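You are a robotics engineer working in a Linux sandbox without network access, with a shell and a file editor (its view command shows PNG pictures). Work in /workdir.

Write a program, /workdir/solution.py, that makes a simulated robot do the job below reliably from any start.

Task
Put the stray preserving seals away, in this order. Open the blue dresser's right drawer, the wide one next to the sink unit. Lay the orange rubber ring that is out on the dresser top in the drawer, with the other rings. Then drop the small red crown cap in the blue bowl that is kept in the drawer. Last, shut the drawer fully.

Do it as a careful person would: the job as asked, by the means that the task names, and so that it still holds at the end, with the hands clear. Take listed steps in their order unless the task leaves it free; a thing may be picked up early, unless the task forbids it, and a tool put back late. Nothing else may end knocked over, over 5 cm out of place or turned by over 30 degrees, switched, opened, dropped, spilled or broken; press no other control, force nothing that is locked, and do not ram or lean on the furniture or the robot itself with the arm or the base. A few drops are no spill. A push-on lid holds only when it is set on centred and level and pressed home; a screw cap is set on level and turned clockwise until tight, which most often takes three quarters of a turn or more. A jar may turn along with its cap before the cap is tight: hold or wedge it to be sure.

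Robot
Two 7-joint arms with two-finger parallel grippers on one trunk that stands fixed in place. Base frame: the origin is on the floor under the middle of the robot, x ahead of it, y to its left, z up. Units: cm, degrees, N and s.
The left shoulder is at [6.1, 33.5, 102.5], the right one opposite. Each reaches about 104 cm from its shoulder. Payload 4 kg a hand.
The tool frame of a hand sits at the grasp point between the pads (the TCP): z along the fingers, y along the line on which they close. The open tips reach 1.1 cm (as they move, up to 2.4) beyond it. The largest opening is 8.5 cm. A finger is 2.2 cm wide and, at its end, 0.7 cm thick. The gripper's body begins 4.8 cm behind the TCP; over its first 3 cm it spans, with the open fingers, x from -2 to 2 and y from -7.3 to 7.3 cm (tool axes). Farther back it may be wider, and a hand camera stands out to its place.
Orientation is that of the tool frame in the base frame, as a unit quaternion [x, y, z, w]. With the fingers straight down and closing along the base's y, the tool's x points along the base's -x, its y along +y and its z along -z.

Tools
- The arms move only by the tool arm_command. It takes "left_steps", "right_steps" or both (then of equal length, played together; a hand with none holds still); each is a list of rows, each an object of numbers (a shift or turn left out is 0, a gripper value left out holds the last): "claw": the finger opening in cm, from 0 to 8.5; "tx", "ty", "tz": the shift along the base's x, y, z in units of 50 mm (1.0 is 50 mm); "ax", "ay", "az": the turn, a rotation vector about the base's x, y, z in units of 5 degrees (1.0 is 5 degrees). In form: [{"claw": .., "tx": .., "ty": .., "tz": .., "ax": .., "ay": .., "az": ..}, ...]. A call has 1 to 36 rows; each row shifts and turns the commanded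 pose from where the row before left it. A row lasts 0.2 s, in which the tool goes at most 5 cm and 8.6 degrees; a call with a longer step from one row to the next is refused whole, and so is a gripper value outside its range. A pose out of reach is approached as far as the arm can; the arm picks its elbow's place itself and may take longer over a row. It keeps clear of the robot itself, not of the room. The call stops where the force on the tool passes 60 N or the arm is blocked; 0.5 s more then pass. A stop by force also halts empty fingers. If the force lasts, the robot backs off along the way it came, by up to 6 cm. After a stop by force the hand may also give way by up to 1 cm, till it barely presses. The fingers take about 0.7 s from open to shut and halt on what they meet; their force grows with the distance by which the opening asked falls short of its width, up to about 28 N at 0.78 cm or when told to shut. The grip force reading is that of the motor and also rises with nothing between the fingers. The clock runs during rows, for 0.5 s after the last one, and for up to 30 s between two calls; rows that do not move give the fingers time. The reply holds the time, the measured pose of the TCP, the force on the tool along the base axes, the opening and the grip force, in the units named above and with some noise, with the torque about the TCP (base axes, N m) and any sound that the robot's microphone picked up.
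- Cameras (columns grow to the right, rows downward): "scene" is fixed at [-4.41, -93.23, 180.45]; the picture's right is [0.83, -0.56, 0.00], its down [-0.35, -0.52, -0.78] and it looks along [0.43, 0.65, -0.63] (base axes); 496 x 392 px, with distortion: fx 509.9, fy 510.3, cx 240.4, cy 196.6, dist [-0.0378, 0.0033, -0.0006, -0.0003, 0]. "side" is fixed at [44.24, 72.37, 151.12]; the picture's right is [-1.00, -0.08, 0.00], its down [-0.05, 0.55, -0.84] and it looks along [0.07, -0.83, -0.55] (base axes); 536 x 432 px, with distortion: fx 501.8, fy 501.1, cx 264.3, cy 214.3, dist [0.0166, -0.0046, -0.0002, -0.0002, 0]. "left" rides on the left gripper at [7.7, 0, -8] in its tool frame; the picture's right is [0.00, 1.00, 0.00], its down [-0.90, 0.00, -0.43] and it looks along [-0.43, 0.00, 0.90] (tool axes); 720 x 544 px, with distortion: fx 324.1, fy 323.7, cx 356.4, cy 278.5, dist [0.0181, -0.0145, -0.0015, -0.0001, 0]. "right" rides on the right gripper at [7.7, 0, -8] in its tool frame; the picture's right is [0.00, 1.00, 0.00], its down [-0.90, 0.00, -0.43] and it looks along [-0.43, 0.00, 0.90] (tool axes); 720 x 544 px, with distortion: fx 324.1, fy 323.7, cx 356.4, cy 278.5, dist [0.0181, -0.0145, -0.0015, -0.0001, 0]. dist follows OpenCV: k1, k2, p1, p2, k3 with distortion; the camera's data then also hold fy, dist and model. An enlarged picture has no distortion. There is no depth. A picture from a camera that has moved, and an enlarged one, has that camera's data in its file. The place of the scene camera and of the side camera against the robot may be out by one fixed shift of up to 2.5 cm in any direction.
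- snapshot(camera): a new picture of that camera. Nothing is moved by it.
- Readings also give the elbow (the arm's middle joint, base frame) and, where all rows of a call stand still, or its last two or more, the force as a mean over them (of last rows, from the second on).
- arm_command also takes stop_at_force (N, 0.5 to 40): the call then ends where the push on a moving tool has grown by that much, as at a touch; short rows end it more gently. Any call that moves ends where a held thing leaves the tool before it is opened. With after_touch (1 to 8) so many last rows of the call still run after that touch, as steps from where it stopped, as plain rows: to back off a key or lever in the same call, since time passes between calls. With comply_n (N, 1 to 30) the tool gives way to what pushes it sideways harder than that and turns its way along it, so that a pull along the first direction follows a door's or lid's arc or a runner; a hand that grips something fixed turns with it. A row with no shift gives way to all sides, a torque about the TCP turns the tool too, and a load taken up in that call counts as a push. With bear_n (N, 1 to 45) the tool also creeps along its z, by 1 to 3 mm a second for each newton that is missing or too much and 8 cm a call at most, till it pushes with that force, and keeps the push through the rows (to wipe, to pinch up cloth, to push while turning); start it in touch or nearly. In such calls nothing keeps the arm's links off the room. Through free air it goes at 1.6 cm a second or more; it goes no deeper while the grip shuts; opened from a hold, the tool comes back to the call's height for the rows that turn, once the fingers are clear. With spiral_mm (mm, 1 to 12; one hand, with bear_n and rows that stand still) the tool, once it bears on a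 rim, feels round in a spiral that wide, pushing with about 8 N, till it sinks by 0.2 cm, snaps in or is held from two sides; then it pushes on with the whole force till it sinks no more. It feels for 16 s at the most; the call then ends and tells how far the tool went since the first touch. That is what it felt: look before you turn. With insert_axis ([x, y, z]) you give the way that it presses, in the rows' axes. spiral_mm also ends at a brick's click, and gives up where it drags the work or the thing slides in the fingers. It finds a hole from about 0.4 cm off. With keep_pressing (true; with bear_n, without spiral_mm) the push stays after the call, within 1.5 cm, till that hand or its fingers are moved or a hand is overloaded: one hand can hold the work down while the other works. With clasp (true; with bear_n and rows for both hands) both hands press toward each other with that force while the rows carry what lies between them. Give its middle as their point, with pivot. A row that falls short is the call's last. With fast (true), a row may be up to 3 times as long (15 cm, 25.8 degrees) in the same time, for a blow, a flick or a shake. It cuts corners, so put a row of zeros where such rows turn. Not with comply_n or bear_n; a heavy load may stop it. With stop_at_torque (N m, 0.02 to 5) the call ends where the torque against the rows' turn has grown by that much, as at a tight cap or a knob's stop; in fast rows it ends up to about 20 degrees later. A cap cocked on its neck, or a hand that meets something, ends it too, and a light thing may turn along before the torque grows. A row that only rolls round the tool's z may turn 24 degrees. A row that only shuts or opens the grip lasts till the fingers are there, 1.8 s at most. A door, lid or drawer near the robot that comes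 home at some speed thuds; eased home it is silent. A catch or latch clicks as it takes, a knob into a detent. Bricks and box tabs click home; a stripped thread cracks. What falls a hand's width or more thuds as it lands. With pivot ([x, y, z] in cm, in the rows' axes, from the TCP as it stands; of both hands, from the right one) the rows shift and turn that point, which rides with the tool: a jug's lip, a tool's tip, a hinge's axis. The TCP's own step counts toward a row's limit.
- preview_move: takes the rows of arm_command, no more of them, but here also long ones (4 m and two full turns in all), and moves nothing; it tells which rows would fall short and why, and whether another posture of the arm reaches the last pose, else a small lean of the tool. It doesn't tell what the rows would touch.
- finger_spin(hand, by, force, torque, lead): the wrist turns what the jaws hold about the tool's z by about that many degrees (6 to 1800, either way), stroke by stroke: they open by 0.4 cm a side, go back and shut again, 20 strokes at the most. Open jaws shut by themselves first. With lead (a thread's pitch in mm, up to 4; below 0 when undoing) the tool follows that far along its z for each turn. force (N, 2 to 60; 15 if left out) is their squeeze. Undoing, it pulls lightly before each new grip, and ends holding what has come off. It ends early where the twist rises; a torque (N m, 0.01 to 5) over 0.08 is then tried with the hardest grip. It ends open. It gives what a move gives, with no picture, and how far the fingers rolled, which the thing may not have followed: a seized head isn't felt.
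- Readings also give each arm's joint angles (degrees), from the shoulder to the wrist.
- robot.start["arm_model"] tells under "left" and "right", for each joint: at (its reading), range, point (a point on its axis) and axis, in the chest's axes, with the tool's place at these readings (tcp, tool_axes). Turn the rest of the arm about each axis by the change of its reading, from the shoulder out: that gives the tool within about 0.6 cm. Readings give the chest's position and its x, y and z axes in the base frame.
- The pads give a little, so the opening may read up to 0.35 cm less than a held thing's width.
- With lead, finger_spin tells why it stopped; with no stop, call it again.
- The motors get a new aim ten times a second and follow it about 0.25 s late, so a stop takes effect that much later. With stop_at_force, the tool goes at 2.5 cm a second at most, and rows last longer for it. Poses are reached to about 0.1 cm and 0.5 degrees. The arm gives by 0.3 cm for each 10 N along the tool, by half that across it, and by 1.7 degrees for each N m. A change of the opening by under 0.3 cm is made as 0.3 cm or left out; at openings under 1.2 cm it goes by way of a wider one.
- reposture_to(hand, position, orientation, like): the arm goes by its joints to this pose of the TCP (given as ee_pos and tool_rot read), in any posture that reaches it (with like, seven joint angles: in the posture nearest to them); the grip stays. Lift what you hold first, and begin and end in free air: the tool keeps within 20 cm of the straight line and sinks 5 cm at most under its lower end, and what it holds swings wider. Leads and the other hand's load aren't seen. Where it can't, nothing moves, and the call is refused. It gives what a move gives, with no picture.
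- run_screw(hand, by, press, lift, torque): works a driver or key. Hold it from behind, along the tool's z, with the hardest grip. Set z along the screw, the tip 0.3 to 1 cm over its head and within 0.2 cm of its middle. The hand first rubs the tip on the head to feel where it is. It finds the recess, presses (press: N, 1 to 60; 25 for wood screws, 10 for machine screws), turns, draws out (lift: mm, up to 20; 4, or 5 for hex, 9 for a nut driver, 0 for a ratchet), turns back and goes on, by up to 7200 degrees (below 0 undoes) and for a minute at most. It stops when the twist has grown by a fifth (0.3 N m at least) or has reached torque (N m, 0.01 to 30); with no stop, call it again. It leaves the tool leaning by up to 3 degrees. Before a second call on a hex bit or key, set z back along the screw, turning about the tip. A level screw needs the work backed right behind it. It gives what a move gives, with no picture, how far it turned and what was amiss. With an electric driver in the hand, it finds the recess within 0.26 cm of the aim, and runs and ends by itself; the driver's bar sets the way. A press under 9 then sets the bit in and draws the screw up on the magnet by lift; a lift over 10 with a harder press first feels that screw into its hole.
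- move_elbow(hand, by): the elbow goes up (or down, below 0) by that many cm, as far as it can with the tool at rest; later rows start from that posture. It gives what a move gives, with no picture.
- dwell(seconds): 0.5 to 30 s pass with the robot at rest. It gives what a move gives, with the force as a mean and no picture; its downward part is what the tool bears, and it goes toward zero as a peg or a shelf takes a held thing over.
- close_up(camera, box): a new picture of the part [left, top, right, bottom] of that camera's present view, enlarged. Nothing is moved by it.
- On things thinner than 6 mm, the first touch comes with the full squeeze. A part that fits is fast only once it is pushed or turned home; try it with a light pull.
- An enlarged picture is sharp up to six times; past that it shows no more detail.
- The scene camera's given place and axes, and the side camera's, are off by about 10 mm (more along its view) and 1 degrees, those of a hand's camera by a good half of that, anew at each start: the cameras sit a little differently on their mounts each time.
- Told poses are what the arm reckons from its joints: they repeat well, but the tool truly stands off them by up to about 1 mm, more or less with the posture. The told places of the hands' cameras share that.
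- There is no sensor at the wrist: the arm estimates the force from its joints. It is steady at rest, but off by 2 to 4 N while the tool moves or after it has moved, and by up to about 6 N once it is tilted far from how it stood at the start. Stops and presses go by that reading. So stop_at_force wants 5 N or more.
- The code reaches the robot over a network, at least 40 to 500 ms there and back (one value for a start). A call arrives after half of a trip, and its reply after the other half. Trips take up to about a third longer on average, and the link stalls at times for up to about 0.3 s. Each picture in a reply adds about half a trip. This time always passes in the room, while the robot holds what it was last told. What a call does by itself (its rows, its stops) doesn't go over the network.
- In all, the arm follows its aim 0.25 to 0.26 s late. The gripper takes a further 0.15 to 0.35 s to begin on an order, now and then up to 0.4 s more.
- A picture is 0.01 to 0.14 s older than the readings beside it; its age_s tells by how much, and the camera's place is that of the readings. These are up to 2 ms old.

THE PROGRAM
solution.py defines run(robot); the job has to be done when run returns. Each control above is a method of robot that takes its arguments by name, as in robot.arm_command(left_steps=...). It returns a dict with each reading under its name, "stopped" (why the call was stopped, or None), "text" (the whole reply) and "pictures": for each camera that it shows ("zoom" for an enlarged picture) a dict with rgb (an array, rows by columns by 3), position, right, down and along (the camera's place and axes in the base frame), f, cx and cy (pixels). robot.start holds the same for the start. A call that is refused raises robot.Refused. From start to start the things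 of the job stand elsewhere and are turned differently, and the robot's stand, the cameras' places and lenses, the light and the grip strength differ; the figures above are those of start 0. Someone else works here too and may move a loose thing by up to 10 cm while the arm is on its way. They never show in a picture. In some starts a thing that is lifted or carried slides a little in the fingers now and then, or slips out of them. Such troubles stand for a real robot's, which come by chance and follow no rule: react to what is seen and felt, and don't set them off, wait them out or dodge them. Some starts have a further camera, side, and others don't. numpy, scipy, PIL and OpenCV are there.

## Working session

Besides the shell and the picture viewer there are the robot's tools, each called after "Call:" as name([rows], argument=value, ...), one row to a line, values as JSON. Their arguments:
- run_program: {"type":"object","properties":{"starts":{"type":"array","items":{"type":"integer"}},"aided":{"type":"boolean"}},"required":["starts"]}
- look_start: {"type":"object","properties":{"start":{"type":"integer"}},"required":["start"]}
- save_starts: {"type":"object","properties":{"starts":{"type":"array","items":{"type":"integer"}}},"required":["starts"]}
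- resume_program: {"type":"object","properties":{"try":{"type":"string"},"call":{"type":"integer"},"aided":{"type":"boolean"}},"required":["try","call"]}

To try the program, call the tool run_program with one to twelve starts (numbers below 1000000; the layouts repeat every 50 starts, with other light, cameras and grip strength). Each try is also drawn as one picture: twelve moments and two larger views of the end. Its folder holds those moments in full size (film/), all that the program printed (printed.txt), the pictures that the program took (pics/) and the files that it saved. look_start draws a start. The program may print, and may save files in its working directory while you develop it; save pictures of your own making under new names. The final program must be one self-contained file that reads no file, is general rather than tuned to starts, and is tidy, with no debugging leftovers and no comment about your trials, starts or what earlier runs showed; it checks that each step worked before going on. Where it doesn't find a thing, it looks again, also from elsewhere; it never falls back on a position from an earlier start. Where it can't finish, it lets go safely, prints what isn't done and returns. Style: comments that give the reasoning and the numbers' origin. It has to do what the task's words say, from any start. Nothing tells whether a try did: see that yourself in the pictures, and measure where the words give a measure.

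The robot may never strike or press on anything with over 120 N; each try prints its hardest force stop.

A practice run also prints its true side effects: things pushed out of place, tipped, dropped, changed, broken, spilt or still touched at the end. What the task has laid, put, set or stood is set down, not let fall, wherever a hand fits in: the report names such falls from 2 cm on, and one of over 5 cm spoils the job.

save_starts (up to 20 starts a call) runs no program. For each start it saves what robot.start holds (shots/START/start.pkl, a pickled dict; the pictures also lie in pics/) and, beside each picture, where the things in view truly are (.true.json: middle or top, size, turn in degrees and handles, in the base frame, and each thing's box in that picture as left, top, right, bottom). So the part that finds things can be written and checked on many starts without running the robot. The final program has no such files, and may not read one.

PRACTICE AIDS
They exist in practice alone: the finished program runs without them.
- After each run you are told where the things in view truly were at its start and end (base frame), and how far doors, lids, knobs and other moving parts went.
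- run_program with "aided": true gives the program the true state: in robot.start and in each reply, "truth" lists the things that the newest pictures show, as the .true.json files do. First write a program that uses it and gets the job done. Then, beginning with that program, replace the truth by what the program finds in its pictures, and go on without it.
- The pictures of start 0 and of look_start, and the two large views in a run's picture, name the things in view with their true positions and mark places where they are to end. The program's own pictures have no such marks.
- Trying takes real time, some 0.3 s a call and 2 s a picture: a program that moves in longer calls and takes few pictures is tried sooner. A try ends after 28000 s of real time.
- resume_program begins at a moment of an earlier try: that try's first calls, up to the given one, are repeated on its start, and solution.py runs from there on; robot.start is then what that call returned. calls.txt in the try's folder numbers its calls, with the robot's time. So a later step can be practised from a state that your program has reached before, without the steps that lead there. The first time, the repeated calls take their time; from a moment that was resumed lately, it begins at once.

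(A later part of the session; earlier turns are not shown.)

```bash
cd /workdir && ls && cat mk.sh && wc -l src/* && cat src/00_head.py src/10_arm.py src/20_camera.py
```

```text
cal1.py
cal2.py
cal3.py
cal4.py
cam.py
caps.pkl
chk.sh
clean.py
clean_old.py
es.pkl
es2.pkl
es3.pkl
es3_old.pkl
ex1.py
ex2.py
ex3.py
f0.txt
f1.txt
fake.py
fd.pkl
inj1.py
lib.py
mk.sh
mont.py
pics
pl.sh
runs
shots
solution.py
src
src_v1
src_v2
start0
t1.py
t10.py
t11.py
t12.py
t13.py
t14.py
t15.py
t16.py
t17.py
t18.py
t19.py
t2.py
t20.py
t21.py
t22.py
t23.py
t3.py
t4.py
t5.py
t6.py
t7.py
t8.py
t9.py
tab.py
v
vm.py
xlib.py
cat src/00_head.py src/10_arm.py src/20_camera.py src/25_find.py src/26_chart.py src/30_body.py src/50_job.py > clean.py
if [ "$1" = final ]; then cp clean.py solution.py; else cat clean.py src/90_dbg.py > solution.py; fi
  204 src/00_head.py
  244 src/10_arm.py
  149 src/20_camera.py
  105 src/25_find.py
  133 src/26_chart.py
  177 src/30_body.py
   36 src/40_eyes_aided.py
  563 src/50_job.py
   67 src/90_dbg.py
 1678 total
"""Put the stray preserving seals away in the blue dresser's right drawer.

The order of work: find the dresser, open the drawer, lay the rubber ring beside
the other rings, drop the crown cap in the blue bowl, shut the drawer.

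Everything is found with the hand cameras. The robot may stand near, far or askew,
so no posture is fixed: each step offers many ways to hold the hand, and a planner
takes one that keeps the whole arm clear of the furniture and of its joint limits.

Units are cm, degrees and N. A pose is a 4 x 4 matrix in the base frame. "Dresser
coordinates" have their origin on the floor under the middle of the shut drawer's
front, x into the dresser, y to the left and z up.
"""

import itertools
from collections import namedtuple

import cv2
import numpy as np
from scipy.ndimage import map_coordinates
from scipy.optimize import least_squares
from scipy.spatial import cKDTree
from scipy.spatial.transform import Rotation

SIDES = ("left", "right")
OTHER = {"left": "right", "right": "left"}
UP = np.array([0.0, 0.0, 1.0])
FINGERS_DOWN = np.diag([-1.0, 1.0, -1.0])  # tool axes, closing along y

# The dresser's build, measured by triangulation and by touch (dresser coordinates).
TOP_Z = 89.0             # the work top
TOP_EDGE_X = -1.0        # its black front edge overhangs the drawer fronts
TOP_UNDER_Z = 86.2       # lower border of that edge
TOP_RIGHT_Y = -27.6      # its end at the sink unit
FRAME_X, FRAME_UNDER_Z = -0.3, 82.9   # lower edge of the frame over the drawers
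FRONT_HALF = 27.2        # half the drawer front's width
FRONT_TOP_Z = 82.6       # the drawer front's upper edge
FRONT_THICK = 1.6
WALL_X, WALL_TOP_Z = 2.7, 80.2   # inner face and upper edge of the box wall behind the front
RAIL_Z, RAIL_THICK, RAIL_DEPTH = 71.8, 1.2, 2.1  # the flat pull rail along its foot
FLOOR_Z = 73.6           # the drawer's floor
FLOOR_HALF = 23.8        # half that floor's width
TRAVEL = 32.2            # from shut to the end stop

# The things' sizes.
RING_RADIUS, RING_THICK = 4.1, 0.6    # to the middle of the wall; the wall's diameter
CAP_RADIUS = 1.5
BOWL_RADIUS, BOWL_RIM_Z, BOWL_FLOOR_Z = 6.4, 77.8, 74.3

# The hand, from the robot's description.
FULL_OPENING = 8.5
FINGER_HALF = 1.1        # half a finger's width
FINGER_THICK = 0.7
CAMERA_AT = np.array([7.7, 0.0, -8.0])
CAMERA_TILT = 25.5       # by which it looks across the fingers: asin(0.43)


class Trouble(Exception):
    """A step did not work out; the message says what."""


# ----------------------------------------------------------------------------
# Geometry
# ----------------------------------------------------------------------------

def unit(v):
    return v / np.maximum(np.linalg.norm(v, axis=-1, keepdims=True), 1e-9)


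def turn(vector):
    """Rotation matrix of a rotation vector in degrees."""
    return Rotation.from_rotvec(np.asarray(vector, float), degrees=True).as_matrix()


def make_pose(axes, position):
    pose = np.eye(4)
    pose[:3, :3], pose[:3, 3] = axes, position
    return pose


def shifted(pose, shift):
    return make_pose(pose[:3, :3], pose[:3, 3] + shift)


def transform(pose, points):
    return np.asarray(points) @ pose[:3, :3].T + pose[:3, 3]


def pose_steps(start, goal):
    """The shift and the rotation vector that lead from one pose to another."""
    spin = Rotation.from_matrix(goal[:3, :3] @ start[:3, :3].T).as_rotvec(degrees=True)
    return goal[:3, 3] - start[:3, 3], spin


def straight_legs(poses, count):
    """`count` poses along each straight leg of routes given as (routes, poses, 4, 4)."""
    start, goal = poses[:, :-1], poses[:, 1:]
    relative = goal[..., :3, :3] @ np.swapaxes(start[..., :3, :3], -1, -2)
    spin = Rotation.from_matrix(relative.reshape(-1, 3, 3)).as_rotvec()
    legs = []
    for share in np.arange(1, count + 1) / count:
        pose = start + share * (goal - start)
        part = Rotation.from_rotvec(share * spin).as_matrix().reshape(relative.shape)
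        pose[..., :3, :3] = part @ start[..., :3, :3]
        legs.append(pose)
    legs = np.stack(legs, axis=2).reshape(len(poses), -1, 4, 4)
    return np.concatenate([poses[:, :1], legs], axis=1)


def box_distance(points, low, high):
    outside = np.maximum(np.maximum(low - points, points - high), 0)
    return np.sqrt(np.einsum("...i,...i", outside, outside))


def tip_length(opening):
    """How far the finger tips reach past the TCP: 1.1 cm open, 2.4 cm shut.

    The fingers swing on 5.7 cm links, so the tips follow a circle between these.
    """
    return np.sqrt(5.7 ** 2 - (opening / 2 - 0.62) ** 2) - 3.3


class Dresser:
    """Where the dresser stands, how far its drawer is out, and what is in the way."""

    def __init__(self, x, y, yaw):
        self.drawn = 0.0
        # Till the spray bottle has been seen, the top's left half counts as taken by it.
        self.bottle = (12, 55, 30, 84)
        self.move_to(x, y, yaw)

    def move_to(self, x, y, yaw):
        self.place = np.array([x, y, yaw], float)
        self.frame = make_pose(turn([0, 0, yaw]), [x, y, 0])
        self.inward = self.frame[:3, 0]

    def to_base(self, points):
        return transform(self.frame, points)

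    def to_local(self, points):
        return (np.asarray(points) - self.frame[:3, 3]) @ self.frame[:3, :3]

    def hand_axes(self, lean, heading, roll=180):
        """Tool axes: fingers `lean` degrees from straight down, toward `heading`.

        Heading 0 is into the dresser, positive to the left. With roll 180 the hand
        camera is on top, where it stays off the surface; with 0 it is underneath.
        """
        return (self.frame[:3, :3] @ turn([0, 0, heading]) @ turn([0, -lean, 0])
                @ FINGERS_DOWN @ turn([0, 0, roll]))

    def tip_pose(self, tip, axes, opening):
        """The pose that puts the middle between the finger tips at a local point."""
        return make_pose(axes, self.to_base(tip) - tip_length(opening) * axes[:, 2])

    @staticmethod
    def solids(drawn):
        """What hides the inside of the drawer, as boxes (x0, x1, y0, y1, z0, z1)."""
        front = -drawn
        return [
            (TOP_EDGE_X, 55, -28, 84, TOP_UNDER_Z, TOP_Z),   # work top
            (FRAME_X, 55, -28, 84, FRAME_UNDER_Z, TOP_Z),    # frame over the drawers
            (front, front + FRONT_THICK, -FRONT_HALF, FRONT_HALF, 70.8, FRONT_TOP_Z),
            (front, front + WALL_X, -26, 26, 71, WALL_TOP_Z),
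            (front, 55, -26, -FLOOR_HALF, 71, 82),           # the drawer's side walls
            (front, 55, FLOOR_HALF, 26, 71, 82),
        ]

    def boxes(self, drawn):
        """All that the arms keep clear of, with the drawer out by `drawn`."""
        front = -drawn
        return np.array(self.solids(drawn) + [
            (front - RAIL_DEPTH, front, -FRONT_HALF, FRONT_HALF, 71.2, 72.4),
            (front, 55, -26, 26, 71, FLOOR_Z + 1),           # floor, with flat things on it
            (0, 55, -28, 84, 0, FLOOR_Z),                    # cupboard below
            (0, 55, 25, 84, 0, TOP_Z),                       # left drawer
            (-RAIL_DEPTH, 0, 27, 84, 71, 72.5),              # its rail
            (-3.3, 0, -3.5, 58, 64.8, 66.2),                 # door handles
            (12.3, 55, -28, 84, 123, 220),                   # upper cupboard
            (8.5, 13, 20, 35, 126, 145),                     # its handles
            (26.3, 55, -28, 84, 108.5, 124),                 # box under it
            (23.5, 55, 8, 84, 110, 124),                     # scoops under it
            (17, 55, -28, -24, TOP_Z, 124),                  # its side wall
            (28, 44, -22, -5, TOP_Z, 94),                    # low clutter at the back
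            (3, 55, 45, 84, TOP_Z, 96),                      # and on the left half
            (*self.bottle, TOP_Z, 111),
            (-2, 60, -200, TOP_RIGHT_Y, 0, 87),              # sink unit
            (-5.5, 0, -200, -40, 50, 78),                    # its handles
            (9, 60, -200, -28, 87, 220),                     # what stands and hangs there
            (-30, 60, 84, 250, 0, 95),                       # table beyond the dresser
        ], np.float32)

    def hides(self, points, eye):
        """Which local points the solids hide from an eye at a place in the base frame."""
        rays = (self.to_local(eye) - points).astype(np.float32)
        rays[np.abs(rays) < 1e-4] = 1e-4
        hidden = np.zeros(points.shape[:-1], bool)
        for box in np.array(self.solids(self.drawn), np.float32):
            low, high = (box[::2] - points) / rays, (box[1::2] - points) / rays
            enters, leaves = np.minimum(low, high).max(axis=-1), np.maximum(low, high).min(axis=-1)
            hidden |= np.maximum(enters, 0) < np.minimum(leaves, 1)
        return hidden


# ----------------------------------------------------------------------------
# Arm model and planner
# ----------------------------------------------------------------------------

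# The robot's own plate, mast with head, and pedestal, as boxes in the base frame.
PLATE = (-12, 16, -46.3, 46.3, 69, 74.2)
TRUNK = [PLATE, (-9, -1, -4, 4, 74, 145), (-16, 5, -13, 13, 140, 175), (-9, 9, -9, 9, 0, 70)]
# No camera looks overhead or behind the robot, so the arms stay out of there.
UNSEEN = [(-99, 150, -150, 150, 160, 220), (-99, -40, -150, 150, 0, 220)]
# Balls along shoulder-elbow, elbow-wrist and the wrist; the joint housings set the radii.
LINK_SHARES = np.linspace(0, 1, 6)[:, None]
LINK_RADII = np.array([6.0] * 6 + [6.0] + [5.0] * 5)


def hand_balls(opening, with_tips):
    """Balls (x, y, z, radius) in the tool frame that cover the hand."""
    half, tip = opening / 2, tip_length(opening)
    balls = [(0, 0, z, 3.9) for z in (-12, -15.5, -19, -22.5, -26)]
    balls += [(8.3, 0, -10, 2.2), (5.5, 0, -12.3, 1.4), (6, 0, -16, 2.3)]  # cameras
    for s in (-1, 1):
        balls += [(0, s * (half + 1.1), tip - 3.3, 1.25), (0, s * (half + 1.4), tip - 5.8, 1.85),
                  (0, s * (half + 1.9), tip - 7.6, 1.85),                  # finger links
                  (0, s * (4.4 + opening / 9), -7.5, 2.2), (0, s * 1.8, -9, 2.7),
                  (6, s * 3, -16, 2.3),                                    # wrist camera
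                  (-4.8, s, -10.2, 1.7), (-4.8, s, -12.2, 1.7)]            # plug housing
        if with_tips:
            balls += [(0, s * (half + 0.4), tip - 1.0, 1.4)]
    return np.array(balls, np.float32)


class Arm:
    """Kinematics of one arm, for many postures at once."""

    def __init__(self, side, start):
        model = start["arm_model"][side]
        chest = make_pose(np.array(start["chest axes"]).T, start["chest position"])
        self.rest = np.array(model["at"])
        self.low, self.high = np.array(model["range"]).T
        self.axes = unit(np.array(model["axis"]) @ chest[:3, :3].T)
        self.points = transform(chest, model["point"])
        tool_axes = Rotation.from_matrix(np.array(model["tool_axes"]).T).as_matrix()
        self.tool = chest @ make_pose(tool_axes, model["tcp"])
        self.twists = np.zeros((7, 4, 4))
        for twist, axis, point in zip(self.twists, self.axes, self.points):
            twist[:3, :3] = np.cross(np.eye(3), axis)
            twist[:3, 3] = -np.cross(axis, point)
        # A table of postures with the upper arm raised, to start searches from.
        low, high = self.low + 10, self.high - 10
        low[1] = -60
        self.table = np.random.default_rng(0).uniform(low, high, (60000, 7))
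        self.index = cKDTree(self.features(self.forward(self.table)[0]))

    @staticmethod
    def features(pose):
        wrist = pose[..., :3, 3] - 31 * pose[..., :3, 2]
        return np.concatenate([wrist, 20 * pose[..., :3, 2], 10 * pose[..., :3, 0]], -1)

    def forward(self, joints):
        """Tool poses, and the joints' points and axes, for (n, 7) joint angles."""
        angles = np.radians(joints - self.rest)[..., None, None]
        chain = np.broadcast_to(np.eye(4), (len(joints), 4, 4))
        points, axes = [], []
        for j, twist in enumerate(self.twists):
            points.append(chain[:, :3, :3] @ self.points[j] + chain[:, :3, 3])
            axes.append(chain[:, :3, :3] @ self.axes[j])
            chain = chain @ (np.eye(4) + np.sin(angles[:, j]) * twist
                             + (1 - np.cos(angles[:, j])) * (twist @ twist))
        return chain @ self.tool, np.stack(points, 1), np.stack(axes, 1)

    def solve(self, joints, goals, rounds):
        """Move postures to the goal poses by least joint motion; also tell which arrive."""
        for _ in range(rounds + 1):
            pose, points, axes = self.forward(joints)
            spin = np.cross(pose[:, :3, :3], goals[:, :3, :3], axis=1).sum(axis=2) / 2
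            miss = np.concatenate([goals[:, :3, 3] - pose[:, :3, 3], 30 * spin], 1)
            lever = np.cross(axes, pose[:, None, :3, 3] - points)
            jacobian = np.concatenate([lever, 30 * axes], 2)
            damped = np.swapaxes(jacobian, 1, 2) @ jacobian + np.eye(6)
            step = np.degrees(jacobian @ np.linalg.solve(damped, miss[..., None]))[..., 0]
            step /= np.maximum(1, np.abs(step).max(axis=1, keepdims=True) / 25)
            joints = np.clip(joints + step, self.low, self.high)
        facing = np.einsum("nij,nij->n", pose[:, :3, :3], goals[:, :3, :3]) > 2
        return joints, facing & (np.linalg.norm(miss, axis=1) < 0.5)

    def link_balls(self, joints):
        """Tool poses and the centres of the balls on upper arm and forearm."""
        pose, points, _ = self.forward(joints)
        shoulder, elbow, wrist = (points[:, j, None] for j in (1, 3, 5))
        return pose, np.concatenate([shoulder + LINK_SHARES * (elbow - shoulder),
                                     elbow + LINK_SHARES * (wrist - elbow)], 1)

    def all_balls(self, joints):
        """(x, y, z, radius) of the whole arm in one posture, as an obstacle."""
        pose, links = self.link_balls(joints[None])
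        hand = hand_balls(FULL_OPENING, True)
        return np.vstack([np.c_[links[0], LINK_RADII], self.column(),
                          np.c_[transform(pose[0], hand[:, :3]), hand[:, 3]]])
< truncated lines 375-377 >
... under the shoulder."""
        return np.array([(*self.points[0, :2], z, 5.5) for z in (77, 83, 89, 95, 102)])


class Space:
    """Clearances of one arm from the furniture, the trunk, the other arm and itself."""

    def __init__(self, arm, dresser, others, hand):
        self.arm, self.dresser, self.others, self.hand = arm, dresser, others, hand

    def gap(self, centres, radii, drawn):
        """The least gap of each set of (n, balls, 3) centres to all that stands still."""
        centres = centres.astype(np.float32)
        local = self.dresser.to_local(centres).astype(np.float32)
        nearest = np.full(centres.shape[:2], np.inf, np.float32)
        for points, boxes in ((local, self.dresser.boxes(drawn)),
                              (centres, np.array(TRUNK + UNSEEN, np.float32))):
            for box in boxes:
                nearest = np.minimum(nearest, box_distance(points, box[::2], box[1::2]))
        for ball in self.others:
            nearest = np.minimum(nearest, box_distance(centres, ball[:3], ball[:3]) - ball[3])
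        return (nearest - radii).min(axis=1)

    def hand_centres(self, poses):
        return self.hand[:, :3] @ np.swapaxes(poses[:, :3, :3], 1, 2) + poses[:, None, :3, 3]

    def hand_gap(self, poses, drawn):
        return self.gap(self.hand_centres(poses), self.hand[:, 3], drawn)

    def link_gap(self, joints, drawn):
        pose, links = self.arm.link_balls(joints)
        # The hand and the forearm's far half can also meet their own column and upper arm.
        outer = np.concatenate([links[:, 9:], self.hand_centres(pose)], 1)
        column = np.broadcast_to(self.arm.column()[:, :3], (len(joints), 5, 3))
        inner = np.concatenate([column, links[:, 1:3]], 1)
        own = np.linalg.norm(outer[:, :, None] - inner[:, None], axis=3).min(axis=2)
        own = (own - np.r_[LINK_RADII[9:], self.hand[:, 3]] - 6).min(axis=1)
        return np.minimum(own, self.gap(links[:, 1:], LINK_RADII[1:], drawn))

    def posture_gaps(self, joints):
        """For (n, 7) joint angles, the (n, 2) gaps of the links and of the hand."""
        drawn = self.dresser.drawn
        return np.c_[self.link_gap(joints, drawn),
                     self.hand_gap(self.arm.forward(joints)[0], drawn)]

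    def find_path(self, start, goal):
        """Postures from start to goal, joined by free straight joint moves, or None.

        Two random trees grow toward each other; then corners are cut where possible.
        """
        ends = self.posture_gaps(np.array([start, goal]))

        def free_part(a, b):
            """The postures, 2 degrees apart, on the way from a to b till one is too near."""
            way = np.linspace(a, b, int(np.abs(b - a).max() / 2) + 2)
            # 3 cm is wanted, less only near an end that itself has less.
            need = 3.0
            for end, gaps in zip((start, goal), ends):
                away = np.abs(way - end).max(axis=1, keepdims=True)
                need = np.minimum(need, gaps - 0.3 + 0.06 * away)
            blocked = np.flatnonzero((self.posture_gaps(way) < need).any(axis=1))
            return (way, True) if len(blocked) == 0 else (way[:max(blocked[0], 1)], False)

        if free_part(start, goal)[1]:
            return [start, goal]
        rng = np.random.default_rng(0)
        low = np.maximum(np.minimum(start, goal) - 45, self.arm.low + 5)
        high = np.minimum(np.maximum(start, goal) + 45, self.arm.high - 5)
        trees = [[start]], [[goal]]  # each node is kept as its whole branch
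        for attempt in range(400):
            aim, tips = rng.uniform(low, high), []
            for tree in trees[::1 if attempt % 2 else -1]:
                branch = min(tree, key=lambda b: np.linalg.norm(b[-1] - aim))
                way, whole = free_part(branch[-1], aim)
                aim = way[-1] if whole and tips else way[min(len(way) * 2 // 3, 25)]
                tree.append(branch + [aim])
                tips.append(aim)
            if whole:
                nodes = trees[0][-1] + trees[1][-1][::-1]
                path, here = [start], 0
                while here < len(nodes) - 1:
                    here = next((k for k in range(len(nodes) - 1, here + 1, -1)
                                 if free_part(nodes[here], nodes[k])[1]), here + 1)
                    path.append(nodes[here])
                return path
        return None


# One way to do a step: the hand, the poses that it passes in straight lines, how far
# the drawer is out at each of them, a cost, and what the step wants to remember.
Way = namedtuple("Way", "side poses drawn cost note", defaults=(None, 0.0, None))
LEG_SAMPLES = 4


def cost_of(entry):
    return entry[0]


def detour(path):
    """By how many degrees a path through postures is longer than the straight one."""
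    return np.linalg.norm(np.diff(path, axis=0), axis=1).sum() - np.linalg.norm(path[-1] - path[0])


def shortfall(have, want):
    return np.maximum(0, 1 - have / want) ** 2


def rate_ways(space, ways, now):
    """[(cost, way, first posture)] for the ways that one arm can go, in several postures."""
    arm = space.arm
    poses = straight_legs(np.array([way.poses for way in ways]), LEG_SAMPLES)
    count, length = poses.shape[:2]
    keys = ways[0].drawn or [space.dresser.drawn] * len(ways[0].poses)
    drawn = np.interp(np.arange(length) / LEG_SAMPLES, np.arange(len(keys)), keys)
    hand = np.array([space.hand_gap(poses[:, k], drawn[k]) for k in range(length)])
    which = np.flatnonzero(hand.min(axis=0) > 0.3)
    if len(which) == 0:
        return []
    seeds = arm.table[arm.index.query(arm.features(poses[which, 0]), 16)[1]]
    seeds[:, 0] = now
    joints, which = seeds.reshape(-1, 7), np.repeat(which, 16)
    first, links = joints, np.full(len(which), np.inf)
    limits, elbow, wrist = links.copy(), links.copy(), links.copy()
    for k in range(length):
        if len(which) == 0:
            return []
        joints, keep = arm.solve(joints, poses[which, k], 12 if k == 0 else 3)
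        first = joints if k == 0 else first
        links = np.minimum(links, space.link_gap(joints, drawn[k]))
        limits = np.minimum(limits, np.minimum(joints - arm.low, arm.high - joints).min(axis=1))
        elbow = np.minimum(elbow, joints[:, 3])           # 0: stretched out
        wrist = np.minimum(wrist, np.abs(joints[:, 5]))   # 0: two wrist axes in line
        keep &= (links > 1.5) & (limits > 4) & (elbow > 12)
        which, joints, first, links, limits, elbow, wrist = (
            a[keep] for a in (which, joints, first, links, limits, elbow, wrist))
    # The arm picks its elbow's place itself on straight moves, so the links and the
    # joints are given much more room than the hand, whose path is certain.
    # With the second joint at 0, two shoulder axes are in line and a posture is not hit well.
    tight = shortfall(hand[:, which], 2)
    cost = (5 * tight.max(axis=0) + 5 * tight.mean(axis=0) + 6 * shortfall(links, 7)
            + 6 * shortfall(limits, 25) + 4 * shortfall(elbow, 45) + 3 * shortfall(wrist, 25)
            + shortfall(np.abs(first[:, 1]), 15) + np.linalg.norm(first - now, axis=1) / 120)
    return [(c + ways[w].cost, ways[w], q) for c, w, q in zip(cost, which, first)]


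# ----------------------------------------------------------------------------
# Pictures
# ----------------------------------------------------------------------------

def sample(image, pixels):
    """Bilinear values of an image at (..., 2) pixels; NaN outside of it."""
    rows, cols = pixels[..., 1], pixels[..., 0]
    return map_coordinates(image, [rows, cols], order=1, cval=np.nan)


def grid(xs, ys, z):
    """Points (len(xs), len(ys), 3) on a level plane."""
    return np.stack(np.broadcast_arrays(xs[:, None], ys[None], z), axis=-1)


class View:
    """One picture of a hand camera, with the camera's place in the base frame.

    `error` is the mount's error: a shift (cm) and a turn (degrees) in camera axes.
    """

    def __init__(self, picture, error=(0.0,) * 6):
        self.focal = np.array([picture["f"], picture.get("fy", picture["f"])])
        self.centre = np.array([picture["cx"], picture["cy"]])
        self.dist = np.array(picture.get("dist", np.zeros(5)), float)
        told_axes = np.array([picture[k] for k in ("right", "down", "along")]).T
        self.position = picture["position"] + told_axes @ error[:3]
        self.axes = told_axes @ turn(error[3:])
        rgb = cv2.GaussianBlur(np.asarray(picture["rgb"], np.float32), (0, 0), 0.8)
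        self.grey = rgb.mean(axis=2)
        # Logarithms make contrasts the same in dim and in bright light; the 12
        # keeps the grain of near-black pixels from counting as contrast.
        logs = np.log(rgb + 12)
        self.light = logs.mean(axis=2)
        # The brighter part of a picture is floor, work top or drawer lining, all
        # nearly white, so its colour is taken for the camera's colour cast.
        logs -= np.median(logs[self.light >= np.percentile(self.light, 60)], axis=0)
        self.red = logs[..., 0] - logs[..., 1]
        self.blue = logs[..., 2] - logs[..., 0]

    def pixels_of(self, local):
        """Pixels of points in camera axes; far off the picture for those out of sight."""
        depth = np.maximum(local[..., 2], 1e-3)
        x, y = local[..., 0] / depth, local[..., 1] / depth
        k1, k2, p1, p2, k3 = self.dist
        r2 = np.minimum(x * x + y * y, 3.0)  # the lens model folds back farther out
        gain = 1 + r2 * (k1 + r2 * (k2 + r2 * k3))
        bent = np.stack([x * gain + 2 * p1 * x * y + p2 * (r2 + 2 * x * x),
                         y * gain + 2 * p2 * x * y + p1 * (r2 + 2 * y * y)], -1)
        return np.where(r2[..., None] < 3.0, bent * self.focal + self.centre, -1e4)

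    def project(self, points):
        return self.pixels_of((points - self.position) @ self.axes)

    def blank_hand(self, pose, opening):
        """Set the pixels that show the camera's own hand to NaN: nothing is known there."""
        rows, cols = np.indices(self.grey.shape)
        plane = (np.dstack([cols, rows]) - self.centre) / self.focal
        rays = np.dstack([plane, np.ones_like(rows)]) @ self.axes.T @ pose[:3, :3]
        eye = (self.position - pose[:3, 3]) @ pose[:3, :3]
        hand, half = np.zeros(rows.shape, bool), opening / 2
        # Each ray is tested against the hand's outline at several planes across the fingers.
        for x in np.linspace(-1, 1, 9) * (FINGER_HALF + 0.15):
            crossing = eye + rays * (x - eye[0]) / np.minimum(rays[..., :1], -1e-6)
            out, back = np.abs(crossing[..., 1]), tip_length(opening) - crossing[..., 2]
            outer = np.interp(back, (0, 3.3, 6), (half + 1.1, half + 2.3, 7.8))
            hand |= (back > -0.15) & (out < outer) & ((out > half - 0.15) | (crossing[..., 2] < -3.8))
        for image in (self.grey, self.light, self.red, self.blue):
            image[hand] = np.nan
        return self


def edge_points(edges):
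    """Points on model edges, each given as (start, end, way to its brighter side, count).

    Each point comes with two neighbours: one along the edge and one on that side.
    """
    return np.array([[point, point + 0.05 * unit(np.subtract(end, start)),
                      point + 0.05 * np.array(brighter)]
                     for start, end, brighter, count in edges
                     for point in np.linspace(start, end, count)])


def edge_normals(pixels):
    """Unit normals toward the brighter side, for the pixels of `edge_points`."""
    along = unit(pixels[:, 1] - pixels[:, 0])
    normal = np.c_[-along[:, 1], along[:, 0]]
    return normal * np.sign(np.sum(normal * (pixels[:, 2] - pixels[:, 0]), 1, keepdims=True))


def nearest_edges(grey, pixels, reach):
    """Find, for model edge points, the picture's edge within `reach` pixels across each.

    Returns the edge's pixels, and normals that are zero where no edge was found.
    """
    middle, normal = pixels[:, 0], edge_normals(pixels)
    steps = np.arange(-reach - 1, reach + 1.1, 0.5)
    profile = sample(grey, middle[:, None] + steps[:, None] * normal[:, None])
    rise = np.nan_to_num(profile[:, 4:] - profile[:, :-4], nan=0.0)  # over 2 pixels
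    best = rise.argmax(axis=1)
    inner = np.clip(best, 1, rise.shape[1] - 2)
    before, peak, after = (rise[np.arange(len(rise)), inner + k] for k in (-1, 0, 1))
    between = 0.5 * (before - after) / np.minimum(before - 2 * peak + after, -1e-6)
    offset = steps[inner + 2] + 0.5 * np.clip(between, -1, 1)
    found = (best == inner) & (peak > 3)  # the grain is 1 to 2 grey levels
    return middle + offset[:, None] * normal, normal * found[:, None]


def fit_edges(views, pixels_for, guess, spread):
    """The numbers near `guess` at which `pixels_for(view, numbers)` lie on edges."""
    def misses(numbers, edges):
        across = [np.sum((pixels_for(view, numbers)[:, 0] - pixels) * normals, axis=1)
                  for view, (pixels, normals) in zip(views, edges)]
        return np.concatenate(across + [(numbers - guess) / spread])

    numbers = guess
    for reach in (6, 4, 3):
        edges = [nearest_edges(view.grey, pixels_for(view, numbers), reach) for view in views]
        numbers = least_squares(misses, numbers, loss="soft_l1", args=(edges,)).x
    return numbers


def mount_error(picture, pose, opening):
    """Measure how a hand camera truly sits, from the open finger pads in its picture.

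    Its told place can be off by 2 cm, more than the play around the ring's wall.
    """
    view, tip = View(picture), tip_length(opening)
    edges = []
    for s in (-1, 1):
        # The pad's dark inner face (its near edge is bevelled by 1.3 mm), and the two
        # like steps at its rear end, 3.75 cm behind the tip, which only a pair tells apart.
        y, flank, rear = s * opening / 2, s * (opening / 2 + 0.13), tip - 3.75
        edges += [([FINGER_HALF, flank, -2.2], [FINGER_HALF, flank, 0.4], [1, 0, 0], 12),
                  ([-FINGER_HALF, y, -2.2], [-FINGER_HALF, y, 0.4], [-1, 0, 0], 12),
                  ([-0.5, y, tip], [0.5, y, tip], [0, 0, 1], 10)]
        edges += [([x, y + 0.28 * s, rear], [x, y + 0.55 * s, rear], [1, 0, 0], 4)
                  for x in (FINGER_HALF, 0.7)]
    points = (transform(pose, edge_points(edges)) - view.position) @ view.axes
    across_view, along_view = np.arange(-1.75, 1.8, 0.125), np.arange(-3, 3.1, 0.15)
    shifts = np.array(list(itertools.product(across_view, across_view, along_view)))
    pixels = view.pixels_of(points[None, :, 0] - shifts[:, None])
    across = 2.5 * edge_normals(view.pixels_of(points))
    contrast = sample(view.light, pixels + across) - sample(view.light, pixels - across)
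    best = shifts[np.nan_to_num(np.clip(contrast, -0.4, 0.4)).mean(axis=1).argmax()]
    return fit_edges([view], lambda v, e: v.pixels_of((points - e[:3]) @ turn(e[3:])),
                     np.r_[best, 0, 0, 0], 0.5)
```

```bash
cd /workdir && cat src/25_find.py src/26_chart.py
```

```text
# ----------------------------------------------------------------------------
# Finding things
# ----------------------------------------------------------------------------

def seen(view, image, dresser, points):
    """An image's values at points given in dresser coordinates."""
    return sample(image, view.project(dresser.to_base(points)))


def evidence(contrast, most, axis=-1):
    """Sum of contrasts, each counting for 1 at the most; unseen places count for nothing."""
    return np.nansum(np.clip(contrast / most, -1, 1), axis=axis)


def find_front(views):
    """A dresser on the line of the top's black edge over a blue front; or None."""
    distances, ys = np.arange(30, 110, 0.4), np.arange(-90, 91, 4.0)
    best = (0, 0, 0)
    for yaw in np.arange(-75, 76, 1.0):
        trial, score = Dresser(0, 0, yaw), 0
        for view in views:
            # Two heights in the band keep the floor's thin joints from passing for it.
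            top, upper, lower = (seen(view, view.light, trial, grid(distances + x, ys, z))
                                 for x, z in ((0, TOP_Z), (TOP_EDGE_X, 88.4), (TOP_EDGE_X, 87)))
            front, floor = (seen(view, view.blue, trial, grid(distances + x, ys, z))
                            for x, z in ((0, 25), (-12, 0)))
            band = np.minimum((top - np.maximum(upper, lower)) / 0.6, (front - floor) / 0.1)
            score = score + evidence(np.maximum(band, 0), 1)
        best = max(best, (score.max(), yaw, distances[score.argmax()]))
    points, yaw, distance = best
    if points < 7:  # 28 cm of the edge
        return None
    return Dresser(*(turn([0, 0, yaw]) @ [distance, 0, 0])[:2], yaw)


def side_evidence(view, dresser, ys):
    """For shifts along the front: of the gap between the drawers, and of the blue's end."""
    def on_front(image, y, heights):
        return np.stack([seen(view, image, dresser, grid(np.zeros(1), ys + y, z))[0]
                         for z in heights], axis=-1)

    beside_left, gap, beside_right = (on_front(view.light, FRONT_HALF + y, np.arange(74.5, 82))
                                      for y in (1.3, 0.25, -0.8))
    own, sink = (on_front(view.blue, y - FRONT_HALF, np.arange(15, 61, 6)) for y in (2, -5))
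    return evidence(np.minimum(beside_left, beside_right) - gap, 0.3), evidence(own - sink, 0.15)


def find_dresser(views):
    """The dresser, with its drawer shut, in pictures from above its front; or None.

    The top's edge gives its distance and yaw. The gap between its drawers gives the
    rest, borne out by the place where the blue ends at the white sink unit.
    """
    dresser, ys = find_front(views), np.arange(-90, 90, 0.2)
    if dresser is None:
        return None
    edges = edge_points([
        ([TOP_EDGE_X, -26, TOP_Z], [TOP_EDGE_X, 70, TOP_Z], [1, 0, 0], 49),
        ([0, FRONT_HALF, 74.5], [0, FRONT_HALF, 81.5], [0, -1, 0], 8),
        ([0, FRONT_HALF + 0.5, 74.5], [0, FRONT_HALF + 0.5, 81.5], [0, 1, 0], 8)])
    # The thin gap may show only in the second round, once the edge has been fitted.
    for _ in range(2):
        gap, end = np.sum([side_evidence(view, dresser, ys) for view in views], axis=0)
        best = (gap + end).argmax()
        rough = np.r_[dresser.to_base([0, ys[best], 0])[:2], dresser.place[2]]
        dresser = Dresser(*fit_edges(
            views, lambda view, place: view.project(Dresser(*place).to_base(edges)), rough, 1.0))
    return dresser if min(gap[best], end[best]) > 4 else None  # half the points of a picture


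def find_drawn(view, dresser):
    """How far the drawer is out; None if under 6 cm, or if its front is out of sight.

    The upper face of its front is lighter and bluer than all that lies behind it.
    """
    drawn, ys = np.arange(6, TRAVEL + 1, 0.1), np.arange(-22, 23.0)

    def behind(image, x):
        return seen(view, image, dresser, grid(x - drawn, ys, FRONT_TOP_Z))

    both = view.light + view.blue
    step = behind(both, FRONT_THICK - 0.3) - behind(both, FRONT_THICK + 0.3)
    lining = np.max([behind(view.blue, x) for x in (3.3, 4.2, 5.1)], axis=0)
    bluer = behind(view.blue, FRONT_THICK - 0.4) - lining > 0.1
    score = evidence(step * bluer, 0.5)
    return drawn[score > 0.9 * score.max()].mean() if score.max() > 5 else None


def find_bottle(view, dresser):
    """The footprint (x0, x1, y0, y1) of the yellow spray bottle on the top, or None."""
    yellow = ((view.blue < -0.45) & (view.red < 0.25)).astype(np.uint8)
    whole = np.zeros(yellow.shape, np.float32)  # with the label filled in
    for outline in cv2.findContours(yellow, cv2.RETR_EXTERNAL, cv2.CHAIN_APPROX_SIMPLE)[0]:
        cv2.fillConvexPoly(whole, cv2.convexHull(outline), 1)
    cells = grid(np.arange(0, 45, 0.5), np.arange(-28, 70, 0.5), TOP_Z)
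    under = cells[np.all([seen(view, whole, dresser, cells + height * UP) > 0.5
                          for height in (1, 5, 9)], axis=0)]
    if len(under) < 40:
        return None
    # The places that it hides pass this test too; it is 6 cm deep.
    near = under[:, 0].min()
    ys = under[under[:, 0] < near + 6, 1]
    return near, near + 6, ys.min(), ys.max()


class Chart:
    """A picture laid flat on a level plane, in which things on that plane keep their shape."""

    CELL = 0.15
    # Against the white of the room, ring and cap measure 0.6 to 1.5 in `red`, and the
    # glossy bowl 0.3 to 0.8 in `blue`; top and drawer lining stay within 0.1 of zero.
    RED, BLUE = 0.33, 0.22

    def __init__(self, view, dresser, z):
        self.points = grid(np.arange(-40, 48, self.CELL), np.arange(-30, 56, self.CELL), z)
        pixels = view.project(dresser.to_base(self.points))
        pixels[dresser.hides(self.points.astype(np.float32), view.position)] = -1e4
        self.light = sample(view.light, pixels)
        self.known = np.isfinite(self.light)
        self.redness = sample(view.red, pixels)
        self.red = self.redness > self.RED
        self.blue = sample(view.blue, pixels) > self.BLUE

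    def within(self, centre, inner, outer):
        """The cells between two radii around a point."""
        radius = np.linalg.norm(self.points[..., :2] - centre[:2], axis=2)
        return (radius >= inner) & (radius <= outer)

    def share(self, mask, inner, outer):
        """For each cell, how much of the band between two radii around it is in a mask."""
        steps = np.arange(-int(outer / self.CELL), int(outer / self.CELL) + 1) * self.CELL
        radius = np.hypot(*np.meshgrid(steps, steps))
        band = ((radius >= inner) & (radius <= outer)).astype(np.float32)
        return cv2.filter2D(mask.astype(np.float32), -1, band / band.sum(),
                            borderType=cv2.BORDER_CONSTANT)

    def circles(self, mask, filled, empty, in_sight):
        """Centres, best first, around which a mask fills one band and leaves others empty.

        At least the share `in_sight` of the filled band has to be in the picture.
        """
        def filling(band):
            return self.share(mask, *band) / np.maximum(self.share(self.known, *band), 0.05)

        score = filling(filled) - np.max([filling(band) for band in empty], axis=0)
        score[self.share(self.known, *filled) < in_sight] = 0
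        centres = []
        while score.max() > 0.6:
            near = self.within(self.points[np.unravel_index(score.argmax(), score.shape)], 0, 1.5)
            centres.append(self.points[near & (score > score.max() - 0.05)].mean(axis=0))
            score[near] = 0
        return centres

    def darker(self, by, width):
        """The cells in patches under `width` cm across that are darker than their ground."""
        light = np.where(self.known, self.light, 0).astype(np.float32)
        window = np.ones((round(width / self.CELL),) * 2, np.uint8)
        return self.known & (cv2.morphologyEx(light, cv2.MORPH_BLACKHAT, window) > by)

    def things(self):
        """The cells on which something lies. Steel clips show by their narrow dark parts."""
        return self.red | self.blue | self.darker(0.3, 2.5)


# A thing to be pinched: how far from its centre the jaws take it, how wide it is there,
# and the opening that leaves them 1.1 to 1.3 cm of play on either side.
Thing = namedtuple("Thing", "name radius width opening")
RING = Thing("the ring", RING_RADIUS, RING_THICK, 3.2)
CAP = Thing("the cap", 0, 2 * CAP_RADIUS, 5.2)
HALF_HEIGHT = 0.3  # of both


def find(thing, view, dresser, z):
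    """Centres of the rings or caps that lie on a surface at height z, or are held there."""
    chart = Chart(view, dresser, z + HALF_HEIGHT)
    if thing is RING:
        wall, *beside = ((RING_RADIUS + d - 0.2, RING_RADIUS + d + 0.2) for d in (0, -1.1, 1.1))
        centres = chart.circles(chart.red, wall, beside, 0.35)
    else:
        # The cap is a mirror: under a dark hand or cupboard only its skirt looks red.
        # It is then 1.3 or more darker than the top, and its shadow 0.8 at the most.
        discs = chart.circles(chart.red | chart.darker(1.05, 4.6), (0, CAP_RADIUS),
                              [(CAP_RADIUS + 0.3, CAP_RADIUS + 1.0)], 0.8)
        centres = [disc for disc in discs
                   if chart.red[chart.within(disc, 0, CAP_RADIUS + 0.3)].mean() > 0.05]
    return [np.r_[centre[:2], z] for centre in centres]


def find_bowl(view, dresser):
    """The middle of the bowl's floor, found from its rim; or None."""
    chart = Chart(view, dresser, BOWL_RIM_Z)
    inside, outside = (BOWL_RADIUS - 1.2, BOWL_RADIUS), (BOWL_RADIUS, BOWL_RADIUS + 1.2)
    centres = [centre for centre in chart.circles(chart.blue, inside, [outside], 0.2)
               if in_drawer(centre, dresser)]
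    return np.r_[centres[0][:2], BOWL_FLOOR_Z] if centres else None


def cap_in_bowl(view, dresser, bowl):
    """Whether red shows through the bowl's mouth; a third of the cap's 7 cm2 will do.

    In that shade the cap is nearly black, but the blue around it is below 0 in redness.
    """
    chart = Chart(view, dresser, BOWL_RIM_Z)
    reddish = (chart.redness > 0.1) & chart.within(bowl, 0, BOWL_RADIUS - 1)
    return reddish.sum() * chart.CELL ** 2 > 2


def on_top(point):
    return TOP_EDGE_X - 0.5 < point[0] and TOP_RIGHT_Y < point[1]


def in_drawer(point, dresser):
    return FRONT_THICK - dresser.drawn < point[0] and abs(point[1]) < FLOOR_HALF


def gap_between(a, b):
    return np.linalg.norm(np.subtract(a[:2], b[:2]))


def free_spots(chart, taken, dresser, rings):
    """[(centre, cost)]: up to five places on the open floor, close beside the given rings."""
    reach = RING_RADIUS + RING_THICK / 2
    # 1.2 cm from the walls and 1 cm from other things allow for a slide in the fingers.
    xs = np.arange(WALL_X - dresser.drawn + reach + 1.2, TOP_EDGE_X - reach - 1, 0.5)
    side = FLOOR_HALF - reach - 1.2
    spots = grid(xs, np.arange(-side, side, 0.5), FLOOR_Z).reshape(-1, 3)
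    x, y = chart.points[..., 0], chart.points[..., 1]
    floor = (x > WALL_X - dresser.drawn + 1.5) & (np.abs(y) < FLOOR_HALF - 1.5)
    room = cKDTree(chart.points[floor & (taken | ~chart.known)][:, :2]).query(spots[:, :2])[0]
    rated = [(spot, min((gap_between(spot, ring) - 2 * reach for ring in rings), default=0) / 3)
             for spot in spots[room > reach + 1]]
    chosen = []
    for spot, cost in sorted(rated, key=lambda entry: entry[1]):
        if all(gap_between(spot, other) > 3 for other, _ in chosen):
            chosen.append((spot, cost))
    return chosen[:5]
```

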